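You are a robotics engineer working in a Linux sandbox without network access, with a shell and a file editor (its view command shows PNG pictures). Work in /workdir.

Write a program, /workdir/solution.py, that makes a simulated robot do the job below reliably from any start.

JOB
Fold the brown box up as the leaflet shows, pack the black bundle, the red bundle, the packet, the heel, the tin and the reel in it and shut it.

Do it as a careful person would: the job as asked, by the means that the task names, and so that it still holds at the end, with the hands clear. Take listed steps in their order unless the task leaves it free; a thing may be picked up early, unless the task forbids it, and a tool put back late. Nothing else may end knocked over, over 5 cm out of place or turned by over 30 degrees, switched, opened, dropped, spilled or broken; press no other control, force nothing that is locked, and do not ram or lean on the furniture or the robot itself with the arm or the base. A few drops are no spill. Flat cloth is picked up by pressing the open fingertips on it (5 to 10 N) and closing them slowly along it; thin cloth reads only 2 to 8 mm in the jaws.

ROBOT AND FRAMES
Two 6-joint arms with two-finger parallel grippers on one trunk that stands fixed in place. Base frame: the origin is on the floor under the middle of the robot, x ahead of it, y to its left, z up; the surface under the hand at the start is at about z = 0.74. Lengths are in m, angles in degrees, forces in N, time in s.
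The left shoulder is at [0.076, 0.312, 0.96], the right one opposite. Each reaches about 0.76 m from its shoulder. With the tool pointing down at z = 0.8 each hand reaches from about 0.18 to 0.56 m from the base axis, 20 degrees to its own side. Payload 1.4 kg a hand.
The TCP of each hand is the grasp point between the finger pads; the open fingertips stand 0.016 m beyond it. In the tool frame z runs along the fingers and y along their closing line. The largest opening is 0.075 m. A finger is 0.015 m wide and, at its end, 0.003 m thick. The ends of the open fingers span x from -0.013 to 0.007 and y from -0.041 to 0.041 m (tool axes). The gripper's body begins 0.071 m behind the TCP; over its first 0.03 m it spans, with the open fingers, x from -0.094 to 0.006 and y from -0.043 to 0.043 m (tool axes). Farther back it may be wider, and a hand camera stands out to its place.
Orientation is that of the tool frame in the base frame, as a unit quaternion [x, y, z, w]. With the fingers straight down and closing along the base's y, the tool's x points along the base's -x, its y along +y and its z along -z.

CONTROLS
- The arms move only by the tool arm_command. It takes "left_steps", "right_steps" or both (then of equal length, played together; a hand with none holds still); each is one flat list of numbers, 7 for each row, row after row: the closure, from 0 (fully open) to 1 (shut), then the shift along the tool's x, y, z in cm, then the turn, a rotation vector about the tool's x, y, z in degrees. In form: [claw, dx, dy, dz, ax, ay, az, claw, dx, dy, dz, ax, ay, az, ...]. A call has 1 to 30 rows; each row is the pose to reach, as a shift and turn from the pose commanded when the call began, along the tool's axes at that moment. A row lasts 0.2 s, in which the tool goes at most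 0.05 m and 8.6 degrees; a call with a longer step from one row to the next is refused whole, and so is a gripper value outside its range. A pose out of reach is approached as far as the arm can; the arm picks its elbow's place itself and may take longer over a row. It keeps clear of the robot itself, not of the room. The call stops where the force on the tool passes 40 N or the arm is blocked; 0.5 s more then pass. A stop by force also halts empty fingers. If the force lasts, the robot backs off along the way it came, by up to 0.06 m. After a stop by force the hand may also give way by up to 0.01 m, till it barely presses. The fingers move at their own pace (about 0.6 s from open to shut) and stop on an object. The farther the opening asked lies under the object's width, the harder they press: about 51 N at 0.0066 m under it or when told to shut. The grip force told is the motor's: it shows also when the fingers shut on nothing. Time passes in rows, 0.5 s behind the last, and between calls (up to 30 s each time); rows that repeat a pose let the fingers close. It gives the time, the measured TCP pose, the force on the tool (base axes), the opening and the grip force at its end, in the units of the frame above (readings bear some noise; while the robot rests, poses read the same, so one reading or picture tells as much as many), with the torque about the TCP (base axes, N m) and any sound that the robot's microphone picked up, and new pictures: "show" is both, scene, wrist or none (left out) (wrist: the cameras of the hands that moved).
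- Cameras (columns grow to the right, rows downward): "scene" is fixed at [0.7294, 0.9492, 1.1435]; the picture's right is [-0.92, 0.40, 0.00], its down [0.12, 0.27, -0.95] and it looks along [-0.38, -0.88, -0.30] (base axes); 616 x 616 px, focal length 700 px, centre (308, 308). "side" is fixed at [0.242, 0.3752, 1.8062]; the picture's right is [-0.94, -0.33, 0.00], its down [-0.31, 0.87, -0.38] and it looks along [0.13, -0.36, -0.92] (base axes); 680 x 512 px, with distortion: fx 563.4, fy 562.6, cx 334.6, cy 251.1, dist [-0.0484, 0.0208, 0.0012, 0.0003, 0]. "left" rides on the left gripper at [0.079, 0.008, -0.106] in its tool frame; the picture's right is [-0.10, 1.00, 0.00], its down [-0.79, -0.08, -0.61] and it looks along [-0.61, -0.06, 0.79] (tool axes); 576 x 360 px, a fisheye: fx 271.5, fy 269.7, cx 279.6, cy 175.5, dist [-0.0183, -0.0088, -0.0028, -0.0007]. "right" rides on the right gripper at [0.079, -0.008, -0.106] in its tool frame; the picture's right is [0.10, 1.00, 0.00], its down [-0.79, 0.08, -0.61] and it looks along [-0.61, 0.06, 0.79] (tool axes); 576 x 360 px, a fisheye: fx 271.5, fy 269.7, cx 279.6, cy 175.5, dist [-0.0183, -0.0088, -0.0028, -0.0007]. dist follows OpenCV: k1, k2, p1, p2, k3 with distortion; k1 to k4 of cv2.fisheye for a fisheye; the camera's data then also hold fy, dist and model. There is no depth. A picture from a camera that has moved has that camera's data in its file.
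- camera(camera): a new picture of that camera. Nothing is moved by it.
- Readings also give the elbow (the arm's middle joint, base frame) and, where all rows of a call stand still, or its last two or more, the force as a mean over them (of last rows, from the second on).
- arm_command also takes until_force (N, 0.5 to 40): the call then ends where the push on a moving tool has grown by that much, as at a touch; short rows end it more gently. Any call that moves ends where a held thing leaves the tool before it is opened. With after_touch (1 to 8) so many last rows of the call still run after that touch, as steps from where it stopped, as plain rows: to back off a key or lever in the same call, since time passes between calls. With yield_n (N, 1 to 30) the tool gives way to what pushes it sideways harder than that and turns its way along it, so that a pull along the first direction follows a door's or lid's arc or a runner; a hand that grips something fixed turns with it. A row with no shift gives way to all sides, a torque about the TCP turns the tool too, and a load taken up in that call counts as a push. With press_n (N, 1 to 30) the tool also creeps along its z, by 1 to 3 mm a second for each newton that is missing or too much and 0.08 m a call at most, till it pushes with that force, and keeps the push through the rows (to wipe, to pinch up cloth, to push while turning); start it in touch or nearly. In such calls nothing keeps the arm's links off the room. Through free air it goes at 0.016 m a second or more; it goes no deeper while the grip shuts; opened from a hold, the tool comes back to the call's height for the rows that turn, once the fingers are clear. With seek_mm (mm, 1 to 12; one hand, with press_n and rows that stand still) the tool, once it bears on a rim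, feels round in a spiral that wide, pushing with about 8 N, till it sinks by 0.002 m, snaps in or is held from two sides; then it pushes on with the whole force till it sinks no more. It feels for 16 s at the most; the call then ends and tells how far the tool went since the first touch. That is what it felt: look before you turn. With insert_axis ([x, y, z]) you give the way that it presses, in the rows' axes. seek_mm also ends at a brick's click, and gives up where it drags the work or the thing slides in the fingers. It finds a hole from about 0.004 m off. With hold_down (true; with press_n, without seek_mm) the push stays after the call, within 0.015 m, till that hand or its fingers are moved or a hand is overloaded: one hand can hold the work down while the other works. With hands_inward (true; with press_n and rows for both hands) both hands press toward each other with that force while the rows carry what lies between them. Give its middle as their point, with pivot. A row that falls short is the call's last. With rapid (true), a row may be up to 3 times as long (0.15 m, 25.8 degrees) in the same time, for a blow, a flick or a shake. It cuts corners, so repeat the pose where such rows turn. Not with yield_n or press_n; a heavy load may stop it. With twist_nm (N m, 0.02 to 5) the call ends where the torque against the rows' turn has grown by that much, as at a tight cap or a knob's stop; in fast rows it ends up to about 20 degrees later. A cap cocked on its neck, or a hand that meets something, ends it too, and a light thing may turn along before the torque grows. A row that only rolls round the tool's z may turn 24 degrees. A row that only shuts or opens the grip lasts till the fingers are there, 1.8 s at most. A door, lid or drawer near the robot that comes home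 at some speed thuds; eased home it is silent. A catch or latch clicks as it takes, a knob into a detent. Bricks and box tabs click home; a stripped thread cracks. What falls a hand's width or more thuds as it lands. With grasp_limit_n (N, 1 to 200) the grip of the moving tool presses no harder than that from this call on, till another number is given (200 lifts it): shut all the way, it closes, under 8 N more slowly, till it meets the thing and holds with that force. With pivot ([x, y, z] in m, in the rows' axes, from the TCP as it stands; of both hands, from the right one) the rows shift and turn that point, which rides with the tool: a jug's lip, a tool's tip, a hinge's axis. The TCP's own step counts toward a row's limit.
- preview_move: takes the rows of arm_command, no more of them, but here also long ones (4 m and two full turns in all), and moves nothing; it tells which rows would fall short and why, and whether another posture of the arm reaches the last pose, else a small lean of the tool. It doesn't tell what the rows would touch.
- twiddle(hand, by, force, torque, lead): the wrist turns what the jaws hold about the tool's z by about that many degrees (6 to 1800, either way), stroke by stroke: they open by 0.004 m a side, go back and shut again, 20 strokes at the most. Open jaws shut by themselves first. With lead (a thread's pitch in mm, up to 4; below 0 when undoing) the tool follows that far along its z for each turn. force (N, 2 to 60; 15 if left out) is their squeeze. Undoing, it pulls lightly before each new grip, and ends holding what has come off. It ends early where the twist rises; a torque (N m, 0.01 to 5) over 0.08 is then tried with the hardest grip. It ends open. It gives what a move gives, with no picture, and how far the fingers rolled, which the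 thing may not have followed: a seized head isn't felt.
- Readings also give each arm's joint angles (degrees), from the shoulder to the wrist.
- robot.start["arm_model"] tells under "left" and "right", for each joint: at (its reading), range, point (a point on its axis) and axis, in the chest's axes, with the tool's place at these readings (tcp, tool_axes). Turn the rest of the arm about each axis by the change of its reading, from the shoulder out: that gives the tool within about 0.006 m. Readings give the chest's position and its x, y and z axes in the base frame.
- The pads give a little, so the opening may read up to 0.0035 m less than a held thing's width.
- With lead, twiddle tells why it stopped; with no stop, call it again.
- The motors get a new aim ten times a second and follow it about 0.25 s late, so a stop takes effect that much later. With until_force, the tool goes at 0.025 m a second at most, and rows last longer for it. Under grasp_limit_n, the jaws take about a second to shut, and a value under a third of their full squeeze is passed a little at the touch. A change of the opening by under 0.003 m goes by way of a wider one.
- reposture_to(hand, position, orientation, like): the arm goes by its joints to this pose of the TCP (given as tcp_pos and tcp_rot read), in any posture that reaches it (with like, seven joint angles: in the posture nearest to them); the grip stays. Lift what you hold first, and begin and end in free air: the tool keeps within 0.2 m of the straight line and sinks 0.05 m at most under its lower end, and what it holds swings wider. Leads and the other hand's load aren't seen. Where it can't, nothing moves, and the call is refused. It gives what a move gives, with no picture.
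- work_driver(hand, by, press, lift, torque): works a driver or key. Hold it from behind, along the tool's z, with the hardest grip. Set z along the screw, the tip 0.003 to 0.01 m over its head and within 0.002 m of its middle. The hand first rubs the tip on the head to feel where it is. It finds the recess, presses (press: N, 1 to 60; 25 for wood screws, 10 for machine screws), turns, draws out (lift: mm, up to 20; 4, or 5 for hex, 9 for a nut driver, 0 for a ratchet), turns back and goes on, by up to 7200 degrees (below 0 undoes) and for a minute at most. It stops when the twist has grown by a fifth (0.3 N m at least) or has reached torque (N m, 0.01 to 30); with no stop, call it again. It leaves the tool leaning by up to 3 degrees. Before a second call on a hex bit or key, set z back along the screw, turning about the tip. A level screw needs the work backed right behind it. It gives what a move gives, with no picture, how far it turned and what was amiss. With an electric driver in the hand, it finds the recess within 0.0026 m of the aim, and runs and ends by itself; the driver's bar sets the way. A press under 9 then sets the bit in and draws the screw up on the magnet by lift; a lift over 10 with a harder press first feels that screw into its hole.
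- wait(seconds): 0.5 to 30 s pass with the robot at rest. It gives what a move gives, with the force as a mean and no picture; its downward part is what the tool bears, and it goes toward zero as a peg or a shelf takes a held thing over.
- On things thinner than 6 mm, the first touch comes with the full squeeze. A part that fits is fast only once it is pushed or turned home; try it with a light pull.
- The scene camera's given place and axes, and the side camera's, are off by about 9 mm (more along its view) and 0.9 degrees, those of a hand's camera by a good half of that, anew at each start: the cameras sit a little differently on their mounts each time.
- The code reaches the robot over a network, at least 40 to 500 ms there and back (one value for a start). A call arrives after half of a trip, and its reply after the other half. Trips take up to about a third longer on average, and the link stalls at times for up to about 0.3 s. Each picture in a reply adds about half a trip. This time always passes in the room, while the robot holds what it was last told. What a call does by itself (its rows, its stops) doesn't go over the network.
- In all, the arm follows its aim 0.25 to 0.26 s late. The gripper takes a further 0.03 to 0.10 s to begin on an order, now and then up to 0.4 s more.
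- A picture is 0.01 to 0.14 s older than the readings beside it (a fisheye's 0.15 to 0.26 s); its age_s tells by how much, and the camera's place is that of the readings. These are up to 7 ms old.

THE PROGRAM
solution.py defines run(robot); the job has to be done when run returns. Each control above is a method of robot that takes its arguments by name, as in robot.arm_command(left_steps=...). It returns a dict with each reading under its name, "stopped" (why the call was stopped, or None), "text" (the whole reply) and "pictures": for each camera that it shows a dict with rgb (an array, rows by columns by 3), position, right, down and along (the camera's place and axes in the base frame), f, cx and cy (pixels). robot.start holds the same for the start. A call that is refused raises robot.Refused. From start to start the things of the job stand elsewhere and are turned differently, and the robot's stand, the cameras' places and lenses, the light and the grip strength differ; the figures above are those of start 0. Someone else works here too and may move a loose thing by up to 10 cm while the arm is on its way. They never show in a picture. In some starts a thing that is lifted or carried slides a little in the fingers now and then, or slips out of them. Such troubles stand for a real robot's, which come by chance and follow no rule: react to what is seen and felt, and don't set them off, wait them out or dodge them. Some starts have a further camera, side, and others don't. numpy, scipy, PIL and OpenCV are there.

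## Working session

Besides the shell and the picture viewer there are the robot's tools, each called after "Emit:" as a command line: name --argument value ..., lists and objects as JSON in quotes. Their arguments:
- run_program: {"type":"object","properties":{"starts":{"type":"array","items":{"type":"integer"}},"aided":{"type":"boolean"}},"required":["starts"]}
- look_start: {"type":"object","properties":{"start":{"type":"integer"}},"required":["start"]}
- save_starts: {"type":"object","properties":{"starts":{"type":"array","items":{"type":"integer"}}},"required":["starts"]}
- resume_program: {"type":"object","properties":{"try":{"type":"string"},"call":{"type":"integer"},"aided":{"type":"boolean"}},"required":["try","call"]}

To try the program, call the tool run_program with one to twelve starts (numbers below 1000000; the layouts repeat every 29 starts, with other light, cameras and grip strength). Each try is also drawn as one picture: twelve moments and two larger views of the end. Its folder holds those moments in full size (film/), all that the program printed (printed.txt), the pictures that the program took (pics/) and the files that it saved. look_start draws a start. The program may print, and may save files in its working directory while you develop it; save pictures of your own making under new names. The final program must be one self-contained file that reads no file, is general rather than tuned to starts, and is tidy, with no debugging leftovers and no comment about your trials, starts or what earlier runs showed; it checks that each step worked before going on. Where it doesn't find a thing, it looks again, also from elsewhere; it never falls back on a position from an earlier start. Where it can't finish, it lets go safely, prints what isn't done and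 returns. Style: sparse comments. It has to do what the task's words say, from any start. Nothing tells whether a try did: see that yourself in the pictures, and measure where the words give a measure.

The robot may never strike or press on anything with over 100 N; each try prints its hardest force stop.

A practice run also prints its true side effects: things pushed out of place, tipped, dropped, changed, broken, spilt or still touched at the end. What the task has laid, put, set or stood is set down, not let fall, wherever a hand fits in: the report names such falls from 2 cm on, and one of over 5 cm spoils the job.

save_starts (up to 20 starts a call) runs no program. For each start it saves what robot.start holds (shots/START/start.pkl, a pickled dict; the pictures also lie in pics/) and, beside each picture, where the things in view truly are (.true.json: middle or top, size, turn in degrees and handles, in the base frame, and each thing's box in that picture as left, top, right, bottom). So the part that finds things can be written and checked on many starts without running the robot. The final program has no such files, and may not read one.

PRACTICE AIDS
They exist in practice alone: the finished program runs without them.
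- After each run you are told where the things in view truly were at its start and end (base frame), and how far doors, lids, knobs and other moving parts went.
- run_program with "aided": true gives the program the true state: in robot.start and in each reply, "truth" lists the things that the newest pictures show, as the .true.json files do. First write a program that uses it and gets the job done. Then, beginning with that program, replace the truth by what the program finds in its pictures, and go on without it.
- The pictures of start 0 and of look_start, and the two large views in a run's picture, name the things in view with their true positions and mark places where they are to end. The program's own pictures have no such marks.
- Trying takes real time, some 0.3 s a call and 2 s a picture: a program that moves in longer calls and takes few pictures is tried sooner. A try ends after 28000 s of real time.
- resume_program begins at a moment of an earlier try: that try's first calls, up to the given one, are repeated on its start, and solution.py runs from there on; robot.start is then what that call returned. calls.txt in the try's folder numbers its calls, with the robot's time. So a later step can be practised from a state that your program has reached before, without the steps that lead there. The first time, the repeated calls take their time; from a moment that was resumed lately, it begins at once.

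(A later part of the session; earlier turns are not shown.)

View /tmp/all_side.png

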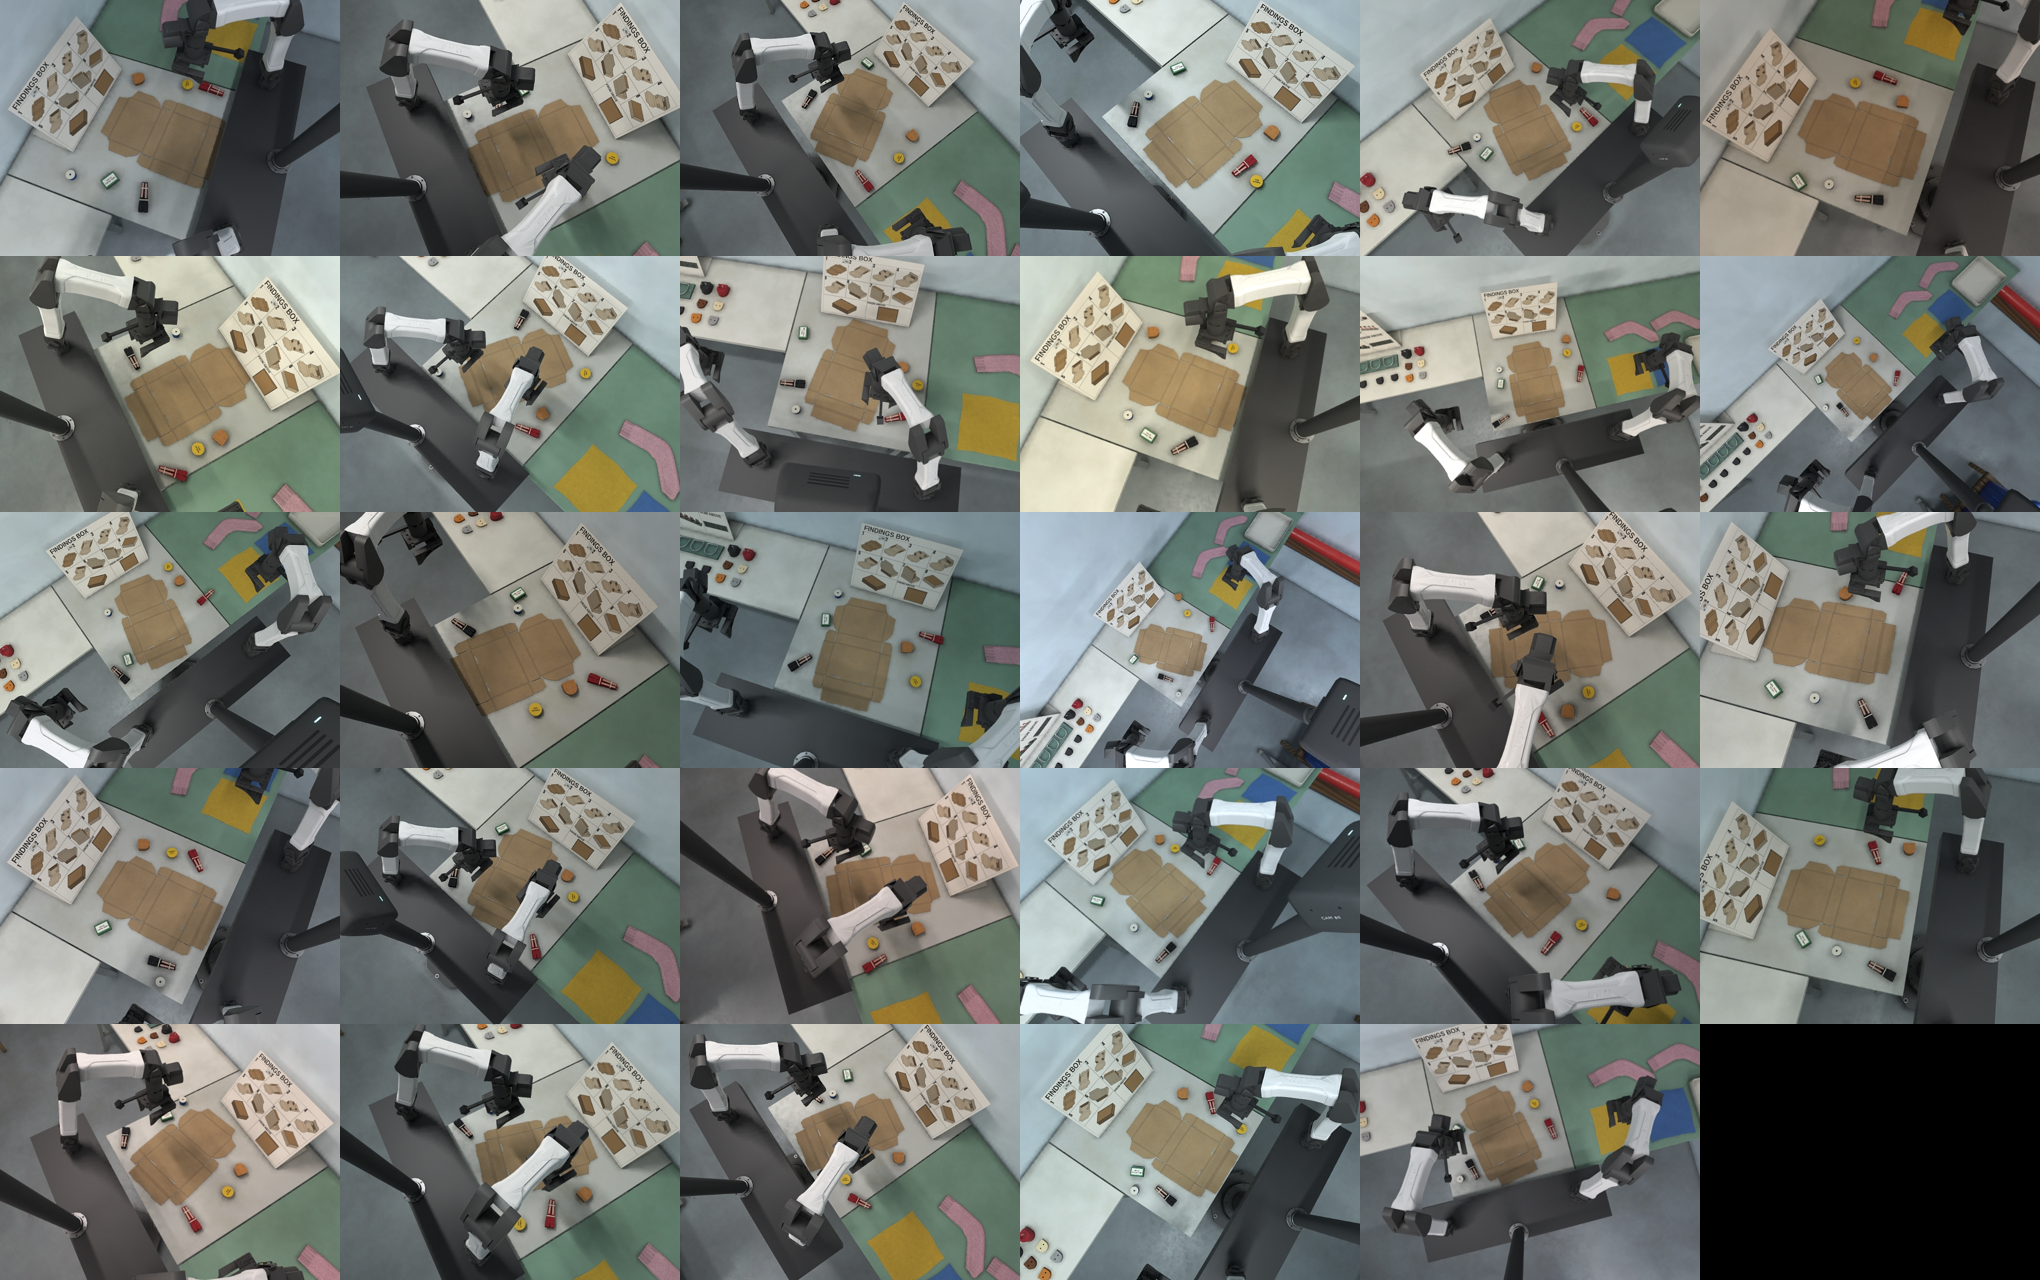

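View /tmp/all_scene.png

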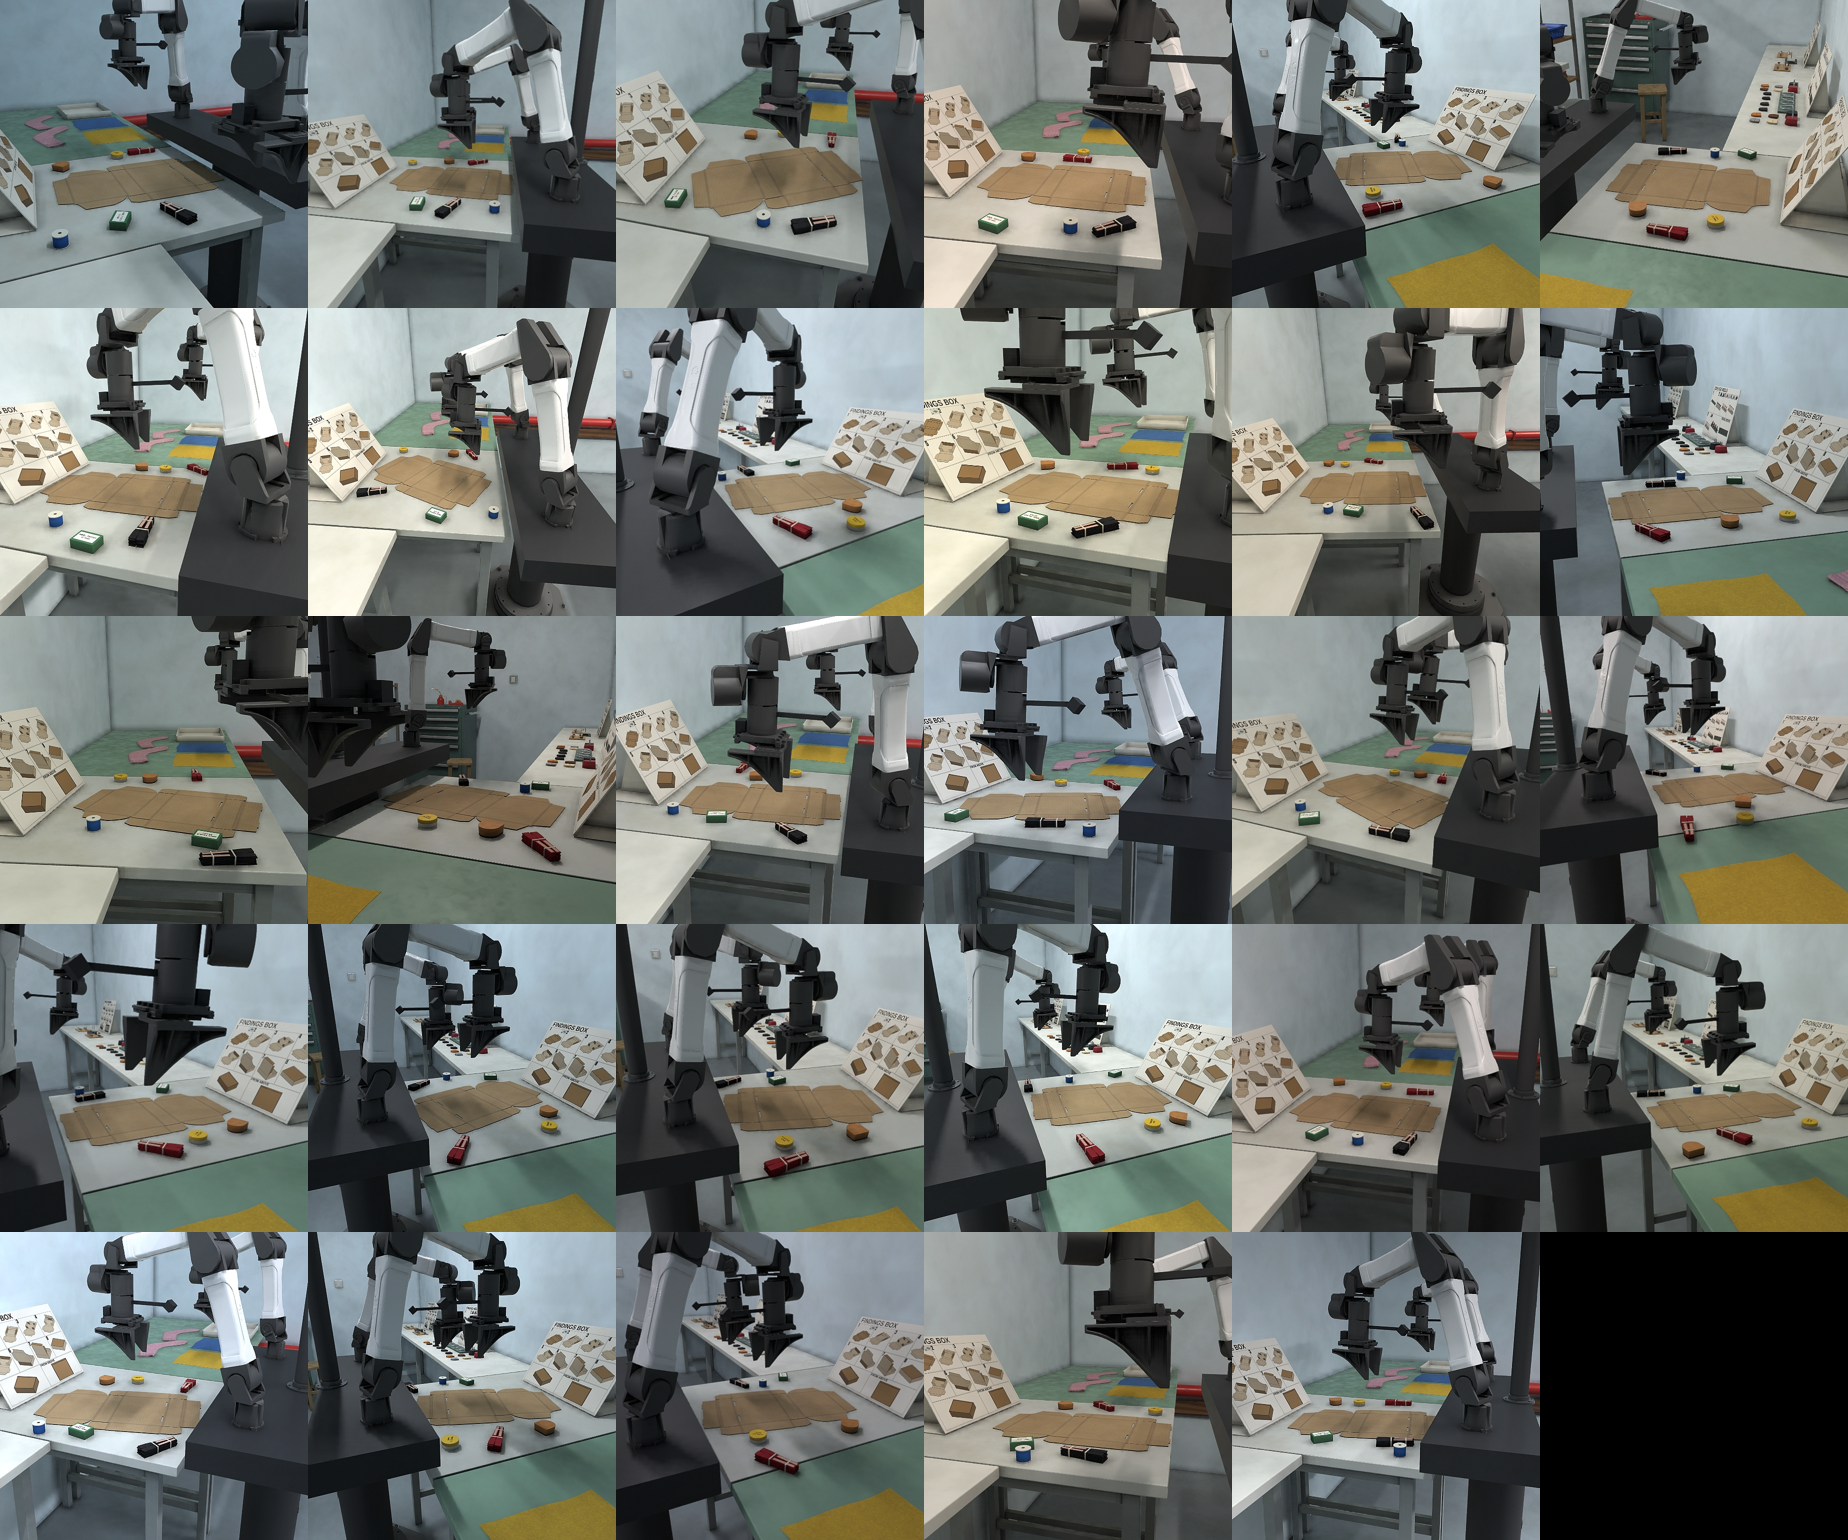

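```bash
cd /workdir; mkdir -p dev; cat > dev/geo.py <<'E'
import json,glob,numpy as np,collections
acc=collections.defaultdict(lambda: collections.defaultdict(list))
for s in range(29):
    d={}
    for f in glob.glob(f'/workdir/shots/{s}/pics/*.true.json'):
        for t in json.load(open(f))['things']: d[t['name']]=t
    b=d['brown box']; c=np.array(b['centre']); a=np.radians(b['yaw']+90)
    R=np.array([[np.cos(a),-np.sin(a),0],[np.sin(a),np.cos(a),0],[0,0,1]])
    c[2]=0.74
    for n,t in d.items():
        if n.startswith('brown box '):
            for k in ('centre','pivot','top'):
                if k in t: acc[n][k].append(R.T@(np.array(t[k])-c))
            if 'handles' in t: acc[n]['h'].append(R.T@(np.array(t['handles'][0])-c))
            if 'axis' in t: acc[n]['axis'].append(R.T@np.array(t['axis'])/1000)
            if 'shut_open' in t: acc[n]['so'].append(np.array(t['shut_open'])/1000)
for n in acc:
    print(n,{k:(np.round(np.mean(v,0)*1000,1).tolist(),len(v)) for k,v in acc[n].items()})
E
python3 dev/geo.py
python3 - <<'E'
from PIL import Image
im=Image.open('/workdir/shots/9/pics/000_side.png').crop((0,20,240,340)); im=im.resize((960,1280),Image.LANCZOS).rotate(-60,expand=True,resample=Image.BICUBIC); im=im.crop((150,300,1450,1200)); im.save('/tmp/a.png')
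E
```

```text
brown box inside {'top': ([1.7, 0.0, 3.0], 29)}
brown box right side {'centre': ([-0.1, -131.1, 1.0], 19), 'pivot': ([-0.0, -106.4, 1.0], 19), 'axis': ([-1.0, 0.0, 0.0], 19), 'so': ([90.0, 0.0], 19)}
brown box right front ear {'centre': ([-105.0, -130.8, 1.0], 22), 'pivot': ([-75.8, -131.7, 1.0], 22), 'h': ([-127.8, -126.7, 1.0], 22), 'axis': ([0.0, 1.0, 0.0], 22), 'so': ([90.0, 0.0], 22)}
brown box right back ear {'centre': ([103.2, -131.2, 1.0], 13), 'pivot': ([75.6, -131.9, 1.0], 13), 'h': ([124.1, -126.9, 1.0], 13), 'axis': ([-0.0, -1.0, 0.0], 13), 'so': ([90.0, 0.0], 13)}
brown box front wall {'centre': ([-103.8, 0.3, 1.0], 20), 'pivot': ([-79.0, 0.2, 1.0], 20), 'axis': ([0.0, 1.0, 0.0], 20), 'so': ([90.0, 0.0], 20)}
brown box back wall {'centre': ([103.7, -0.1, 1.0], 15), 'pivot': ([79.2, -0.2, 1.0], 15), 'axis': ([-0.0, -1.0, 0.0], 15), 'so': ([90.0, 0.0], 15)}
brown box wall top {'centre': ([-131.7, 0.3, 1.0], 18), 'pivot': ([-128.1, 0.1, 1.0], 18), 'axis': ([0.0, 1.0, 0.0], 18), 'so': ([90.0, 0.0], 18)}
brown box right lid wing {'centre': ([205.8, -121.1, 1.0], 3), 'pivot': ([203.0, -102.1, 1.0], 3), 'h': ([216.6, -134.6, 1.0], 3), 'axis': ([-1.0, 0.0, 0.0], 3), 'so': ([90.0, 0.0], 3)}
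brown box inner wall {'centre': ([-159.0, 0.4, 1.0], 17), 'pivot': ([-134.8, 0.2, 1.0], 17), 'h': ([-175.2, 0.2, 1.0], 17), 'axis': ([0.0, 1.0, 0.0], 17), 'so': ([90.0, 0.0], 17)}
brown box left side {'centre': ([0.3, 131.1, 1.0], 17), 'pivot': ([0.2, 106.6, 1.0], 17), 'axis': ([1.0, -0.0, 0.0], 17), 'so': ([90.0, 0.0], 17)}
brown box left front ear {'centre': ([-104.8, 131.3, 1.0], 23), 'pivot': ([-75.5, 132.1, 1.0], 23), 'h': ([-127.5, 121.4, 1.0], 23), 'axis': ([0.0, 1.0, 0.0], 23), 'so': ([90.0, 0.0], 23)}
brown box left back ear {'centre': ([103.7, 130.8, 1.0], 8), 'pivot': ([76.1, 131.8, 1.0], 8), 'h': ([124.6, 120.9, 1.0], 8), 'axis': ([-0.0, -1.0, 0.0], 8), 'so': ([90.0, 0.0], 8)}
brown box left lid wing {'centre': ([205.6, 121.0, 1.0], 2), 'pivot': ([202.2, 102.2, 1.0], 2), 'h': ([217.0, 135.0, 1.0], 2), 'axis': ([1.0, -0.0, 0.0], 2), 'so': ([90.0, 0.0], 2)}
brown box lid {'centre': ([202.2, -1.3, 1.0], 1), 'pivot': ([128.3, -0.1, 1.0], 1), 'axis': ([-0.0, -1.0, 0.0], 1), 'so': ([90.0, 0.0], 1)}
```

View /tmp/a.png

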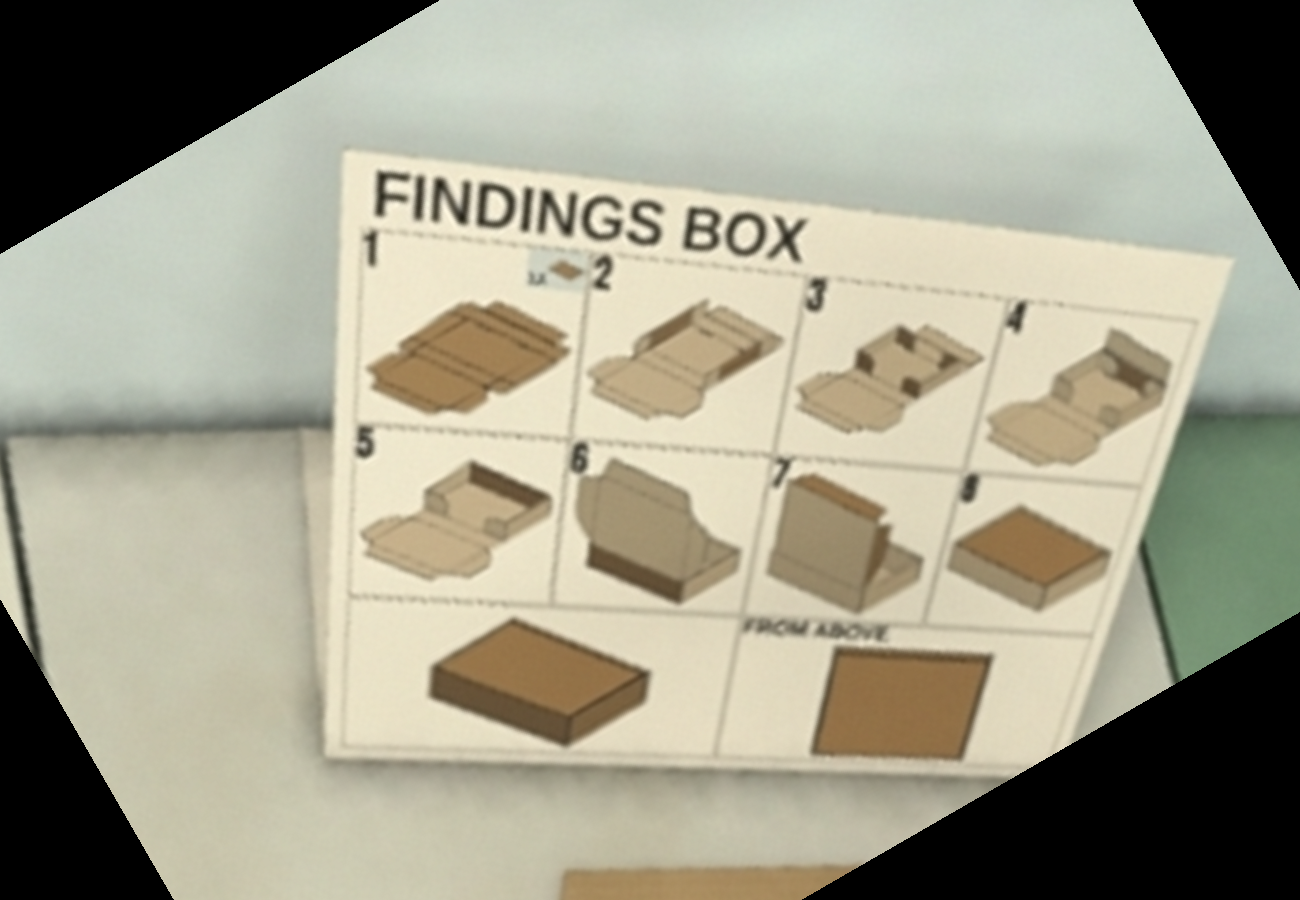

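```bash
cd /workdir; which gcc g++ cc; python3 -c "
import importlib
for m in ['numpy','scipy','cv2','PIL','mujoco','matplotlib','numba','torch','sklearn','skimage']:
    try: print(m, importlib.import_module(m).__version__)
    except Exception as e: print(m,'no')
"
cat > dev/lib0.py <<'E'
import numpy as np, cv2, pickle
from scipy.spatial.transform import Rotation as Rot, Slerp
np.set_printoptions(precision=4, suppress=True, linewidth=160)
def rot(axis, deg):
    a=np.asarray(axis,float); return Rot.from_rotvec(a/np.linalg.norm(a)*np.radians(deg)).as_matrix()
X,Y,Z=np.eye(3)
DOWN=np.diag([-1.,1,-1])
def pose(p,R):
    T=np.eye(4);T[:3,:3]=R;T[:3,3]=p;return T
def interp(A,B,t):
    rv=Rot.from_matrix(A[:3,:3].T@B[:3,:3]).as_rotvec()
    return pose(A[:3,3]*(1-t)+B[:3,3]*t, A[:3,:3]@Rot.from_rotvec(rv*t).as_matrix())
def dist(A,B):
    return np.linalg.norm(A[:3,3]-B[:3,3]), np.degrees(Rot.from_matrix(A[:3,:3].T@B[:3,:3]).magnitude())
class Bot:
    def __init__(s,robot):
        s.r=robot; s.last=robot.start; s.log=[]
        s.cmd={h:s.meas(h) for h in ('left','right')}
        s.claw={h:float(np.clip(1-s.last[h+'_finger_gap']/0.075,0,1)) for h in ('left','right')}
    def meas(s,h):
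        return pose(s.last[h+'_tcp_pos'],Rot.from_quat(s.last[h+'_tcp_rot']).as_matrix())
    def path(s,h,wps,step=0.04,ang=8,claw=None):
        out=[];cur=s.cmd[h];c0=s.claw[h]
        for w in wps:
            T,c=w if isinstance(w,tuple) else (w,c0 if claw is None else claw)
            d,a=dist(cur,T);n=max(1,int(np.ceil(max(d/step,a/ang))))
            out+=[(interp(cur,T,(i+1)/n),c) for i in range(n)]
            cur=T;c0=c
        return out
    def play(s,paths,**kw):
        n=max(len(p) for p in paths.values())
        for h in paths: paths[h]=paths[h]+[paths[h][-1]]*(n-len(paths[h]))
        for i in range(0,n,30):
            args={}
            for h,p in paths.items():
                rows=[];inv=np.linalg.inv(s.cmd[h])
                for T,c in p[i:i+30]:
                    D=inv@T
                    rows+=[float(c)]+list(map(float,D[:3,3]*100))+list(map(float,np.degrees(Rot.from_matrix(D[:3,:3]).as_rotvec())))
                args[h+'_steps']=rows
            k=dict(kw)
            if i+30<n: k.pop('show',None)
            s.last=s.r.arm_command(**args,**k)
            for h,p in paths.items():
                s.cmd[h],s.claw[h]=p[i:i+30][-1]
            if s.last['stopped']:
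                print('STOP',s.last['stopped'])
                for h in paths: s.cmd[h]=s.meas(h)
                break
        return s.last
    def go(s,h,*wps,step=0.04,ang=8,claw=None,**kw):
        return s.play({h:s.path(h,wps,step,ang,claw)},**kw)
    def say(s,h,tag=''):
        M=s.meas(h);C=s.cmd[h]
        print(tag,h,'t',s.last['time_s'],'pos',np.round(M[:3,3]*1000,1),'err',np.round((M[:3,3]-C[:3,3])*1000,1),'rerr',np.round(np.degrees(Rot.from_matrix(M[:3,:3]@C[:3,:3].T).as_rotvec()),1),'F',s.last[h+'_force'],'gap',s.last[h+'_finger_gap'],'q',s.last[h+'_joint angles'])
E
cat dev/lib0.py > solution.py; cat >> solution.py <<'E'
def run(robot):
    b=Bot(robot)
    print(robot.start.get('truth'))
    R=rot(Y,-20)@DOWN
    r=b.go('right',pose([0.55,-0.05,0.98],rot(Z,180)@rot(Z,-180)@rot(Y,-25)@DOWN),show='wrist')
    print(r['text']); print(r.keys()); b.say('right')
    r=b.go('right',pose([0.62,0.0,0.92],rot(Y,-25)@DOWN),claw=1,show='both'); b.say('right')
    r=b.go('right',pose([0.40,0.0,0.85],DOWN),claw=1,show='both'); b.say('right')
    r=b.go('right',pose([0.40,0.0,0.78],DOWN),claw=1); b.say('right')
    r=b.go('right',pose([0.40,0.0,0.74],DOWN),claw=1,until_force=5,show='both'); b.say('right'); print(r['text'])
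    r=b.go('right',b.cmd['right'],b.cmd['right']); b.say('right')
    r=b.go('right',pose([0.40,0.0,0.80],DOWN)); b.say('right')
    r=robot.camera(camera='side'); print(r.keys(), r['text'])
    print(robot.preview_move(right_steps=[1,-30,0,0,0,0,0])['text'])
E
```

```text
numpy 2.3.5
scipy 1.16.1
cv2 4.12.0
PIL 12.3.0
mujoco 3.10.0
matplotlib no
numba no
torch no
sklearn no
skimage nowhich: no gcc in (/usr/local/sbin:/usr/local/bin:/usr/sbin:/usr/bin:/sbin:/bin)
which: no g++ in (/usr/local/sbin:/usr/local/bin:/usr/sbin:/usr/bin:/sbin:/bin)
which: no cc in (/usr/local/sbin:/usr/local/bin:/usr/sbin:/usr/bin:/sbin:/bin)
```

Emit:
run_program --starts '[10]' --aided true

```text
start 10: the program ran to its end; ended at 11 s after 9 calls; force stops 0; side effects: none; picture: runs/003_start10/film.png
truly, at the start (base frame, m): brown box middle [0.392, 0.04, 0.741], turned -90.0 degrees; black bundle middle [0.257, 0.29, 0.75], turned 21.0 degrees; brown box inside top [0.393, 0.04, 0.743], turned -90.0 degrees; red bundle middle [0.434, -0.251, 0.75], turned -116.0 degrees; packet middle [0.478, 0.25, 0.751], turned 163.0 degrees; heel middle [0.68, -0.226, 0.751], turned 73.0 degrees; tin middle [0.585, -0.205, 0.75], turned -2.0 degrees; reel middle [0.565, 0.24, 0.755], turned 147.0 degrees; yellow duster middle [0.373, -0.577, 0.74]; pink sock middle [0.64, -0.682, 0.743]; brown box left front ear middle [0.287, 0.172, 0.741], turned to -0.0 degrees (shut 90.0, open 0.0); brown box left side middle [0.392, 0.171, 0.741], turned to 0.0 degrees (shut 90.0, open 0.0)
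truly, at the end (base frame, m): brown box middle [0.392, 0.04, 0.741], turned -90.0 degrees; black bundle middle [0.257, 0.29, 0.75], turned 21.0 degrees; brown box inside top [0.393, 0.04, 0.743], turned -90.0 degrees; red bundle middle [0.434, -0.251, 0.75], turned -116.0 degrees; packet middle [0.478, 0.25, 0.751], turned 163.0 degrees; heel middle [0.68, -0.226, 0.751], turned 73.0 degrees; tin middle [0.585, -0.205, 0.75], turned -2.0 degrees; reel middle [0.565, 0.24, 0.755], turned 147.0 degrees; brown box right front ear middle [0.286, -0.091, 0.741], turned to -0.0 degrees (shut 90.0, open 0.0); brown box right side middle [0.391, -0.091, 0.741], turned to 0.0 degrees (shut 90.0, open 0.0); brown box front wall middle [0.288, 0.04, 0.741], turned to -0.0 degrees (shut 90.0, open 0.0); brown box wall top middle [0.26, 0.041, 0.741], turned to -0.0 degrees (shut 90.0, open 0.0); brown box inner wall middle [0.233, 0.041, 0.741], turned to -0.0 degrees (shut 90.0, open 0.0); brown box right back ear middle [0.494, -0.092, 0.741], turned to 0.0 degrees (shut 90.0, open 0.0); brown box back wall middle [0.495, 0.039, 0.741], turned to -0.0 degrees (shut 90.0, open 0.0); brown box left front ear middle [0.287, 0.172, 0.741], turned to -0.0 degrees (shut 90.0, open 0.0)
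truly, parts that move: brown box left front ear turns from 90 (shut) to 0 (open) degrees: -0 at the start, -0 to -0 on the way, -0 at the end; brown box left side turns from 90 (shut) to 0 (open) degrees: 0 at the start, 0 to 0 on the way, 0 at the end; brown box right back ear turns from 90 (shut) to 0 (open) degrees: 0 at the start, 0 to 0 on the way, 0 at the end; brown box right lid wing turns from 90 (shut) to 0 (open) degrees: 0 at the start, 0 to 0 on the way, 0 at the end; brown box back wall turns from 90 (shut) to 0 (open) degrees: -0 at the start, -0 to -0 on the way, -0 at the end; brown box lid turns from 90 (shut) to 0 (open) degrees: 0 at the start, 0 to 0 on the way, 0 at the end; brown box right side turns from 90 (shut) to 0 (open) degrees: 0 at the start, 0 to 0 on the way, 0 at the end; brown box lid flap turns from 90 (shut) to 0 (open) degrees: 0 at the start, 0 to 0 on the way, 0 at the end
t', 'left_force', 'left_ft_torque', 'left_finger_gap', 'left_grasp_force', 'left_joint angles', 'left_elbow', 'right_tcp_pos', 'right_tcp_rot', 'right_force', 'right_ft_torque', 'right_finger_gap', 'right_grasp_force', 'right_joint angles', 'right_elbow', 'right hand out of reach, approached as far as the arm can', "right joints allow a turn about the tool's z of", 'chest position', 'chest axes', 'truth', 'pictures'])
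 right t 3.0 pos [539.2 -81.8 983.5] err [-10.8 -31.8   3.5] rerr [ 2.  -0.2  1.5] F [-0.6, 0.1, 1.7] gap 0.0748 q [25.2, 58.1, 0.0, 17.0, 80.9, 98.2, 22.4]
 right t 4.0 pos [533.8 -85.9 981.6] err [-86.2 -85.9  61.6] rerr [0.9 1.1 0.6] F [-0.1, 0.0, -0.6] gap 0.0 q [25.3, 58.9, 0.0, 15.5, 83.3, 99.0, 23.2]
 right t 5.9 pos [311.3 -99.1 904.8] err [-88.7 -99.1  54.8] rerr [-2.1  3.3  0.6] F [1.3, 0.2, 0.2] gap 0.0 q [34.2, 24.3, 0.0, 92.9, 66.8, 89.9, 33.7]
 right t 7.0 pos [309.2 -94.9 848.2] err [-90.8 -94.9  68.2] rerr [-1.1  2.4  0.1] F [0.1, 0.2, 0.3] gap 0.0 q [34.8, 27.3, 0.0, 101.9, 53.4, 89.5, 34.6]
 right t 9.2 pos [314.4 -89.2 808.5] err [-85.6 -89.2  68.5] rerr [-0.   0.9  0.1] F [0.3, -1.0, 0.4] gap 0.0 q [35.0, 31.2, 0.0, 105.6, 43.9, 89.5, 34.9]
time_s: 9.2
left_tcp_pos: [0.2555, 0.475, 1.0188]
left_tcp_rot: [-0.006, 1.0, 0.003, -0.002]
left_force: [-0.1, -0.4, -0.6]
left_ft_torque: [0.02, 0.01, 0.03]
left_finger_gap: 0.0751
left_grasp_force: 0.0
left_joint angles: [-36.0, 5.9, 0.0, 89.6, 84.5, 90.5, -35.3]
left_elbow: [0.0977, 0.3299, 1.2205]
right_tcp_pos: [0.3144, -0.0892, 0.8085]
right_tcp_rot: [-0.001, 1.0, 0.0, -0.008]
right_force: [0.3, -1.0, 0.4]
right_ft_torque: [0.0, 0.03, 0.0]
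right_finger_gap: 0.0
right_grasp_force: 40.4
right_joint angles: [35.0, 31.2, 0.0, 105.6, 43.9, 89.5, 34.9]
right_elbow: [0.1902, -0.2108, 1.187]
right joints allow a turn about the tool's z of: [80.0, -160.0]
chest position: [0.0, -0.0001, 0.9599]
chest axes: [[1.0, 0.0, 0.0], [0.0, 1.0, 0.0], [0.0, 0.0, 1.0]]
 right t 10.3 pos [314.9 -88.8 808.3] err [-85.1 -88.8  68.3] rerr [0.1 0.7 0.1] F [0.0, -0.2, 1.1] gap 0.0 q [35.0, 31.3, 0.0, 105.6, 43.7, 89.5, 34.9]
 right t 11.2 pos [316.4 -86.2 855.6] err [-83.6 -86.2  55.6] rerr [0.1 0.8 0.1] F [1.2, 0.4, 0.8] gap 0.0 q [35.2, 27.0, 0.0, 100.2, 53.5, 89.5, 35.1]
dict_keys(['stopped', 'text', 'taken', 'truth', 'pictures']) taken
right hand would fall short: row 1 (row 1: joint 4 at its end (1 is at the shoulder); short by 0.132 m and 0.0 degrees; no clear posture reaches the last pose from here)
```

```bash
cd /workdir; ls runs/003_start10 runs/003_start10/*/; sed -n 2,32p runs/003_start10/printed.txt | cut -c1-600; cat runs/003_start10/calls.txt | cut -c1-200
```

```text
runs/003_start10:
calls.txt
film
film.png
pics
printed.txt
solution.py

runs/003_start10/film/:
00_0s.png
01_0s.png
02_4s.png
03_4s.png
04_4s.png
05_6s.png
06_6s.png
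07_9s.png
08_9s.png
09_9s.png
10_11s.png
11_11s.png

runs/003_start10/pics/:
000_left.json
000_left.png
000_right.json
000_right.png
000_scene.json
000_scene.png
000_side.json
000_side.png
001_right.json
001_right.png
002_right.json
002_right.png
002_scene.json
002_scene.png
003_right.json
003_right.png
003_scene.json
003_scene.png
005_right.json
005_right.png
005_scene.json
005_scene.png
008_side.json
008_side.png
time_s: 3.0
left_tcp_pos: [0.2554, 0.475, 1.0188]
left_tcp_rot: [-0.006, 1.0, 0.003, -0.002]
left_force: [-0.2, -0.3, -0.3]
left_ft_torque: [-0.03, -0.03, -0.02]
left_finger_gap: 0.0751
left_grasp_force: 0.1
left_joint angles: [-36.0, 5.9, 0.0, 89.6, 84.5, 90.5, -35.3]
left_elbow: [0.0977, 0.3299, 1.2205]
right_tcp_pos: [0.5392, -0.0818, 0.9835]
right_tcp_rot: [-0.009, 0.976, 0.02, 0.218]
right_force: [-0.6, 0.1, 1.7]
right_ft_torque: [-0.02, -0.06, 0.05]
right_finger_gap: 0.0748
right_grasp_force: 0.1
right_joint angles: [25.2, 58.1, 0.0, 17.0, 80.9, 98.2, 22.4]
right_elbow: [0.2795, -0.1939, 1.0965]
right hand out of reach, approached as far as the arm can: row 12 (row 12: joint 4 at its end (1 is at the shoulder); short by 0.005 m and 0.0 degrees)
right joints allow a turn about the tool's z of: [0.0, 0.0]
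chest position: [-0.0001, -0.0001, 0.9599]
chest axes: [[1.0, 0.0, 0.0001], [0.0, 1.0, 0.0], [-0.0001, 0.0, 1.0]]
dict_keys(['stopped', 'text', 'time_s', 'left_tcp_pos', 'left_tcp_rot', 'left_force', 'left_ft_torque', 'left_finger_gap', 'left_grasp_force', 'left_joint angles', 'left_elbow', 'right_tcp_pos', 'right_tcp_rot', 'right_force', 'right_ft_torque', 'right_finger_gap', 'right_grasp_force', 'right_joint angles', 'right_elbow', 'right hand out of reach, approached as far as the arm can', "right joints allow a turn about the tool's z of", 'chest position', 'chest axes', 'truth', 'pictures'])
 right t 3.0 pos [539.2 -81.8 983.5] err [-10.8 -31.8   3.5] rerr [ 2.  -0.2  1.5] F [-0.6, 0.1, 1.7] gap 0.0748 q [25.2, 58.1, 0.0, 17.0, 80.9, 98.2, 22.4]
 right t 4.0 pos [533.8 -85.9 981.6] err [-86.2 -85.9  61.6] rerr [0.9 1.1 0.6] F [-0.1, 0.0, -0.6] gap 0.0 q [25.3, 58.9, 0.0, 15.5, 83.3, 99.0, 23.2]
 right t 5.9 pos [311.3 -99.1 904.8] err [-88.7 -99.1  54.8] rerr [-2.1  3.3  0.6] F [1.3, 0.2, 0.2] gap 0.0 q [34.2, 24.3, 0.0, 92.9, 66.8, 89.9, 33.7]
 right t 7.0 pos [309.2 -94.9 848.2] err [-90.8 -94.9  68.2] rerr [-1.1  2.4  0.1] F [0.1, 0.2, 0.3] gap 0.0 q [34.8, 27.3, 0.0, 101.9, 53.4, 89.5, 34.6]
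 right t 9.2 pos [314.4 -89.2 808.5] err [-85.6 -89.2  68.5] rerr [-0.   0.9  0.1] F [0.3, -1.0, 0.4] gap 0.0 q [35.0, 31.2, 0.0, 105.6, 43.9, 89.5, 34.9]
time_s: 9.2
left_tcp_pos: [0.2555, 0.475, 1.0188]
left_tcp_rot: [-0.006, 1.0, 0.003, -0.002]
left_force: [-0.1, -0.4, -0.6]
1 3.0 s arm_command
2 4.0 s arm_command
3 5.9 s arm_command
4 7.0 s arm_command
5 9.2 s arm_command
6 10.3 s arm_command
7 11.2 s arm_command
8 11.3 s camera
9 11.4 s preview_move
```

View /workdir/runs/003_start10/film.png

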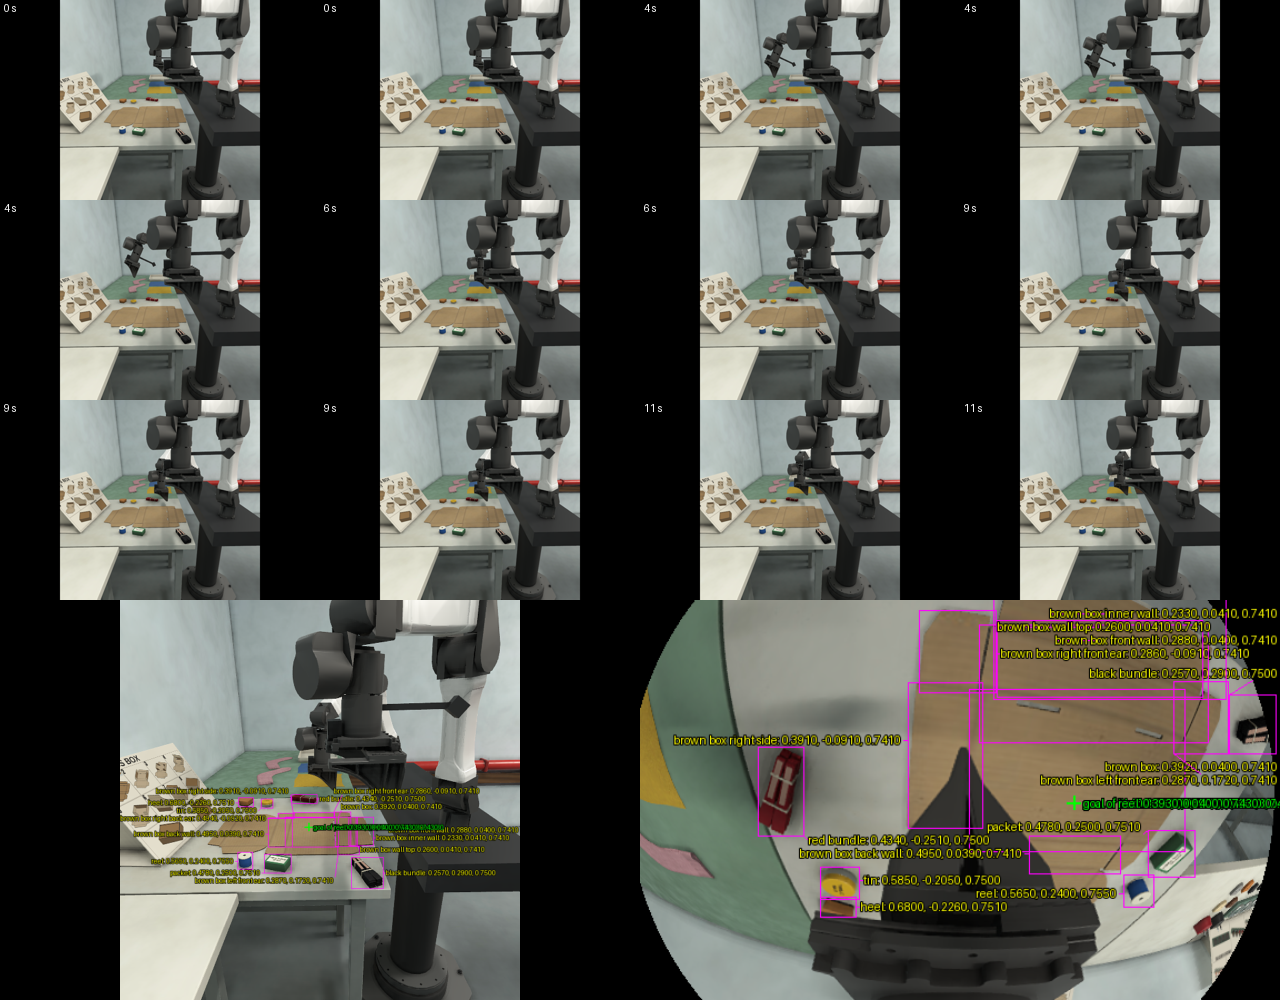

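```bash
cd /workdir
cat > dev/kin.py <<'E'
class Arm:
    def __init__(s,m,chest=np.array([0,0,0.96])):
        k=[0,1,3,4,5,6]
        s.at=np.array(m['at'])[k]; s.lim=np.array(m['range'])[k]
        s.pt=np.array(m['point'])[k]+chest; s.ax=np.array(m['axis'])[k]; s.ax/=np.linalg.norm(s.ax,axis=1)[:,None]
        U,_,V=np.linalg.svd(np.array(m['tool_axes']).T)
        s.T0=pose(np.array(m['tcp'])+chest,U@V)
        s.K=np.array([np.cross(np.eye(3),a) for a in s.ax]); s.K2=s.K@s.K
    def fk(s,q,full=False):
        th=np.radians(np.asarray(q)-s.at)
        Rs=np.eye(3)+np.sin(th)[:,None,None]*s.K+(1-np.cos(th))[:,None,None]*s.K2
        R=np.eye(3);p=np.zeros(3);P=np.empty((6,3));A=np.empty((6,3))
        for i in range(6):
            P[i]=R@s.pt[i]+p;A[i]=R@s.ax[i]
            R=R@Rs[i];p=P[i]-R@s.pt[i]
        T=pose(p,R)@s.T0
        if not full: return T
        return T,np.vstack([np.cross(A,T[:3,3]-P).T,A.T]),P
    def ik(s,T,q0=None,it=40):
        if q0 is None:
            d=T[:3,3]-s.pt[0]
            q0=np.array([np.degrees(np.arctan2(d[1],d[0]))*s.ax[0][2],40,80,40,90,0.])
        q=np.array(q0,float)
        for i in range(it):
            M,J,_=s.fk(q,True)
            e=np.r_[T[:3,3]-M[:3,3],cv2.Rodrigues(T[:3,:3]@M[:3,:3].T)[0].ravel()*0.2]
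            if np.abs(e).max()<2e-5: break
            J[3:]*=0.2
            dq=np.degrees(np.linalg.solve(J.T@J+1e-5*np.eye(6),J.T@e))
            q=q+dq*min(1,25/np.abs(dq).max())
            q[2]=max(q[2],2)
        q[5]=(q[5]+180)%360-180
        lo=s.lim[:,0].copy(); lo[2]=16
        margin=min((q-lo).min(),(s.lim[:,1]-q).min())
        return q,(margin if np.abs(e).max()<1e-3 else -99)
E
cat dev/lib0.py dev/kin.py > /tmp/t.py; cat >> /tmp/t.py <<'E'
st=pickle.load(open('/workdir/shots/10/start.pkl','rb'))
a=Arm(st['arm_model']['right'])
print(a.fk([25.2,58.1,17,80.9,98.2,22.4]))
print(a.fk([35.0,31.2,105.6,43.9,89.5,34.9]))
T,J,P=a.fk([0,0,90,0,90,0],True);print(T,P)
T,J,P=a.fk([0,0,90,90,90,0],True);print(T,P)
print(a.ik(pose([0.55,-0.05,0.98],rot(Y,-25)@DOWN)))
for z in (0.755,0.8,0.85,0.9):
  for tilt in (-30,-15,0,15,30,45,60,75):
    for yaw in (0,180):
        rs=[r for r in np.arange(0.1,0.9,0.01) if (lambda q:min((q[:5]-np.array([-148,-88,16,-88,2])).min(),(a.lim[:5,1]-q[:5]).min())>2 and np.abs(a.fk(q)-pose([0.06+r,-0.3,z],rot(Y,-tilt)@rot(Z,yaw/2)@DOWN)).max()<2e-3)(a.ik(pose([0.06+r,-0.3,z],rot(Y,-tilt)@rot(Z,yaw/2)@DOWN))[0])]
        print(z,tilt,yaw/2,np.round([min(rs),max(rs)],2) if rs else None,end=' | ')
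    print()
E
python3 /tmp/t.py
```

```text
[[-0.9048 -0.0261  0.4249  0.5392]
 [-0.0089  0.9991  0.0424 -0.0824]
 [-0.4256  0.0345 -0.9042  0.9837]
 [ 0.      0.      0.      1.    ]]
[[-0.9999 -0.0017 -0.0151  0.3143]
 [-0.0017  1.      0.0001 -0.0894]
 [ 0.0151  0.0002 -0.9999  0.8087]
 [ 0.      0.      0.      1.    ]]
[[-0.0001 -0.      1.      0.5653]
 [-0.      1.      0.     -0.3   ]
 [-1.     -0.     -0.0001  1.2399]
 [ 0.      0.      0.      1.    ]] [[ 0.06   -0.3     0.9191]
 [ 0.08   -0.3     0.96  ]
 [ 0.08   -0.2999  1.224 ]
 [ 0.325  -0.3     1.284 ]
 [ 0.3991 -0.3     1.3235]
 [ 0.4343 -0.3     1.284 ]]
[[-1.     -0.     -0.0001  0.2809]
 [-0.      1.      0.     -0.3   ]
 [ 0.0001  0.     -1.      1.0437]
 [ 0.      0.      0.      1.    ]] [[ 0.06   -0.3     0.9191]
 [ 0.08   -0.3     0.96  ]
 [ 0.08   -0.2999  1.224 ]
 [ 0.325  -0.3     1.284 ]
 [ 0.3645 -0.3     1.21  ]
 [ 0.325  -0.3     1.1747]]
(array([ 28.5452,  53.5552,  30.    ,  73.9519, 101.65  ,  26.2182]), -99)
0.755 -30 0.0 [0.1  0.35] | 0.755 -30 90.0 [0.1  0.38] | 
0.755 -15 0.0 [0.1  0.42] | 0.755 -15 90.0 [0.1  0.46] | 
0.755 0 0.0 [0.1  0.49] | 0.755 0 90.0 [0.1  0.53] | 
0.755 15 0.0 [0.13 0.55] | 0.755 15 90.0 [0.17 0.59] | 
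0.755 30 0.0 [0.2  0.61] | 0.755 30 90.0 [0.23 0.65] | 
0.755 45 0.0 [0.26 0.67] | 0.755 45 90.0 [0.28 0.7 ] | 
0.755 60 0.0 [0.33 0.71] | 0.755 60 90.0 [0.1  0.73] | 
0.755 75 0.0 [0.47 0.74] | 0.755 75 90.0 [0.1  0.74] | 
0.8 -30 0.0 [0.1  0.33] | 0.8 -30 90.0 [0.1  0.36] | 
0.8 -15 0.0 [0.1  0.41] | 0.8 -15 90.0 [0.1  0.45] | 
0.8 0 0.0 [0.1  0.48] | 0.8 0 90.0 [0.1  0.52] | 
0.8 15 0.0 [0.1  0.54] | 0.8 15 90.0 [0.13 0.59] | 
0.8 30 0.0 [0.17 0.61] | 0.8 30 90.0 [0.22 0.65] | 
0.8 45 0.0 [0.25 0.67] | 0.8 45 90.0 [0.28 0.7 ] | 
0.8 60 0.0 [0.3  0.72] | 0.8 60 90.0 [0.1  0.74] | 
0.8 75 0.0 [0.43 0.75] | 0.8 75 90.0 [0.11 0.75] | 
0.85 -30 0.0 [0.1 0.3] | 0.85 -30 90.0 [0.1  0.32] | 
0.85 -15 0.0 [0.1  0.39] | 0.85 -15 90.0 [0.1  0.42] | 
0.85 0 0.0 [0.1  0.47] | 0.85 0 90.0 [0.1  0.51] | 
0.85 15 0.0 [0.1  0.53] | 0.85 15 90.0 [0.1  0.58] | 
0.85 30 0.0 [0.1 0.6] | 0.85 30 90.0 [0.1  0.64] | 
0.85 45 0.0 [0.19 0.66] | 0.85 45 90.0 [0.26 0.7 ] | 
0.85 60 0.0 [0.29 0.71] | 0.85 60 90.0 [0.1  0.74] | 
0.85 75 0.0 [0.35 0.75] | 0.85 75 90.0 [0.1  0.76] | 
0.9 -30 0.0 [0.1  0.25] | 0.9 -30 90.0 [0.1  0.25] | 
0.9 -15 0.0 [0.1  0.35] | 0.9 -15 90.0 [0.1  0.38] | 
0.9 0 0.0 [0.1  0.44] | 0.9 0 90.0 [0.1  0.49] | 
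0.9 15 0.0 [0.1  0.52] | 0.9 15 90.0 [0.1  0.56] | 
0.9 30 0.0 [0.1  0.58] | 0.9 30 90.0 [0.1  0.63] | 
0.9 45 0.0 [0.12 0.65] | 0.9 45 90.0 [0.1  0.69] | 
0.9 60 0.0 [0.19 0.71] | 0.9 60 90.0 [0.1  0.73] | 
0.9 75 0.0 [0.33 0.75] | 0.9 75 90.0 [0.1  0.76] | 
```

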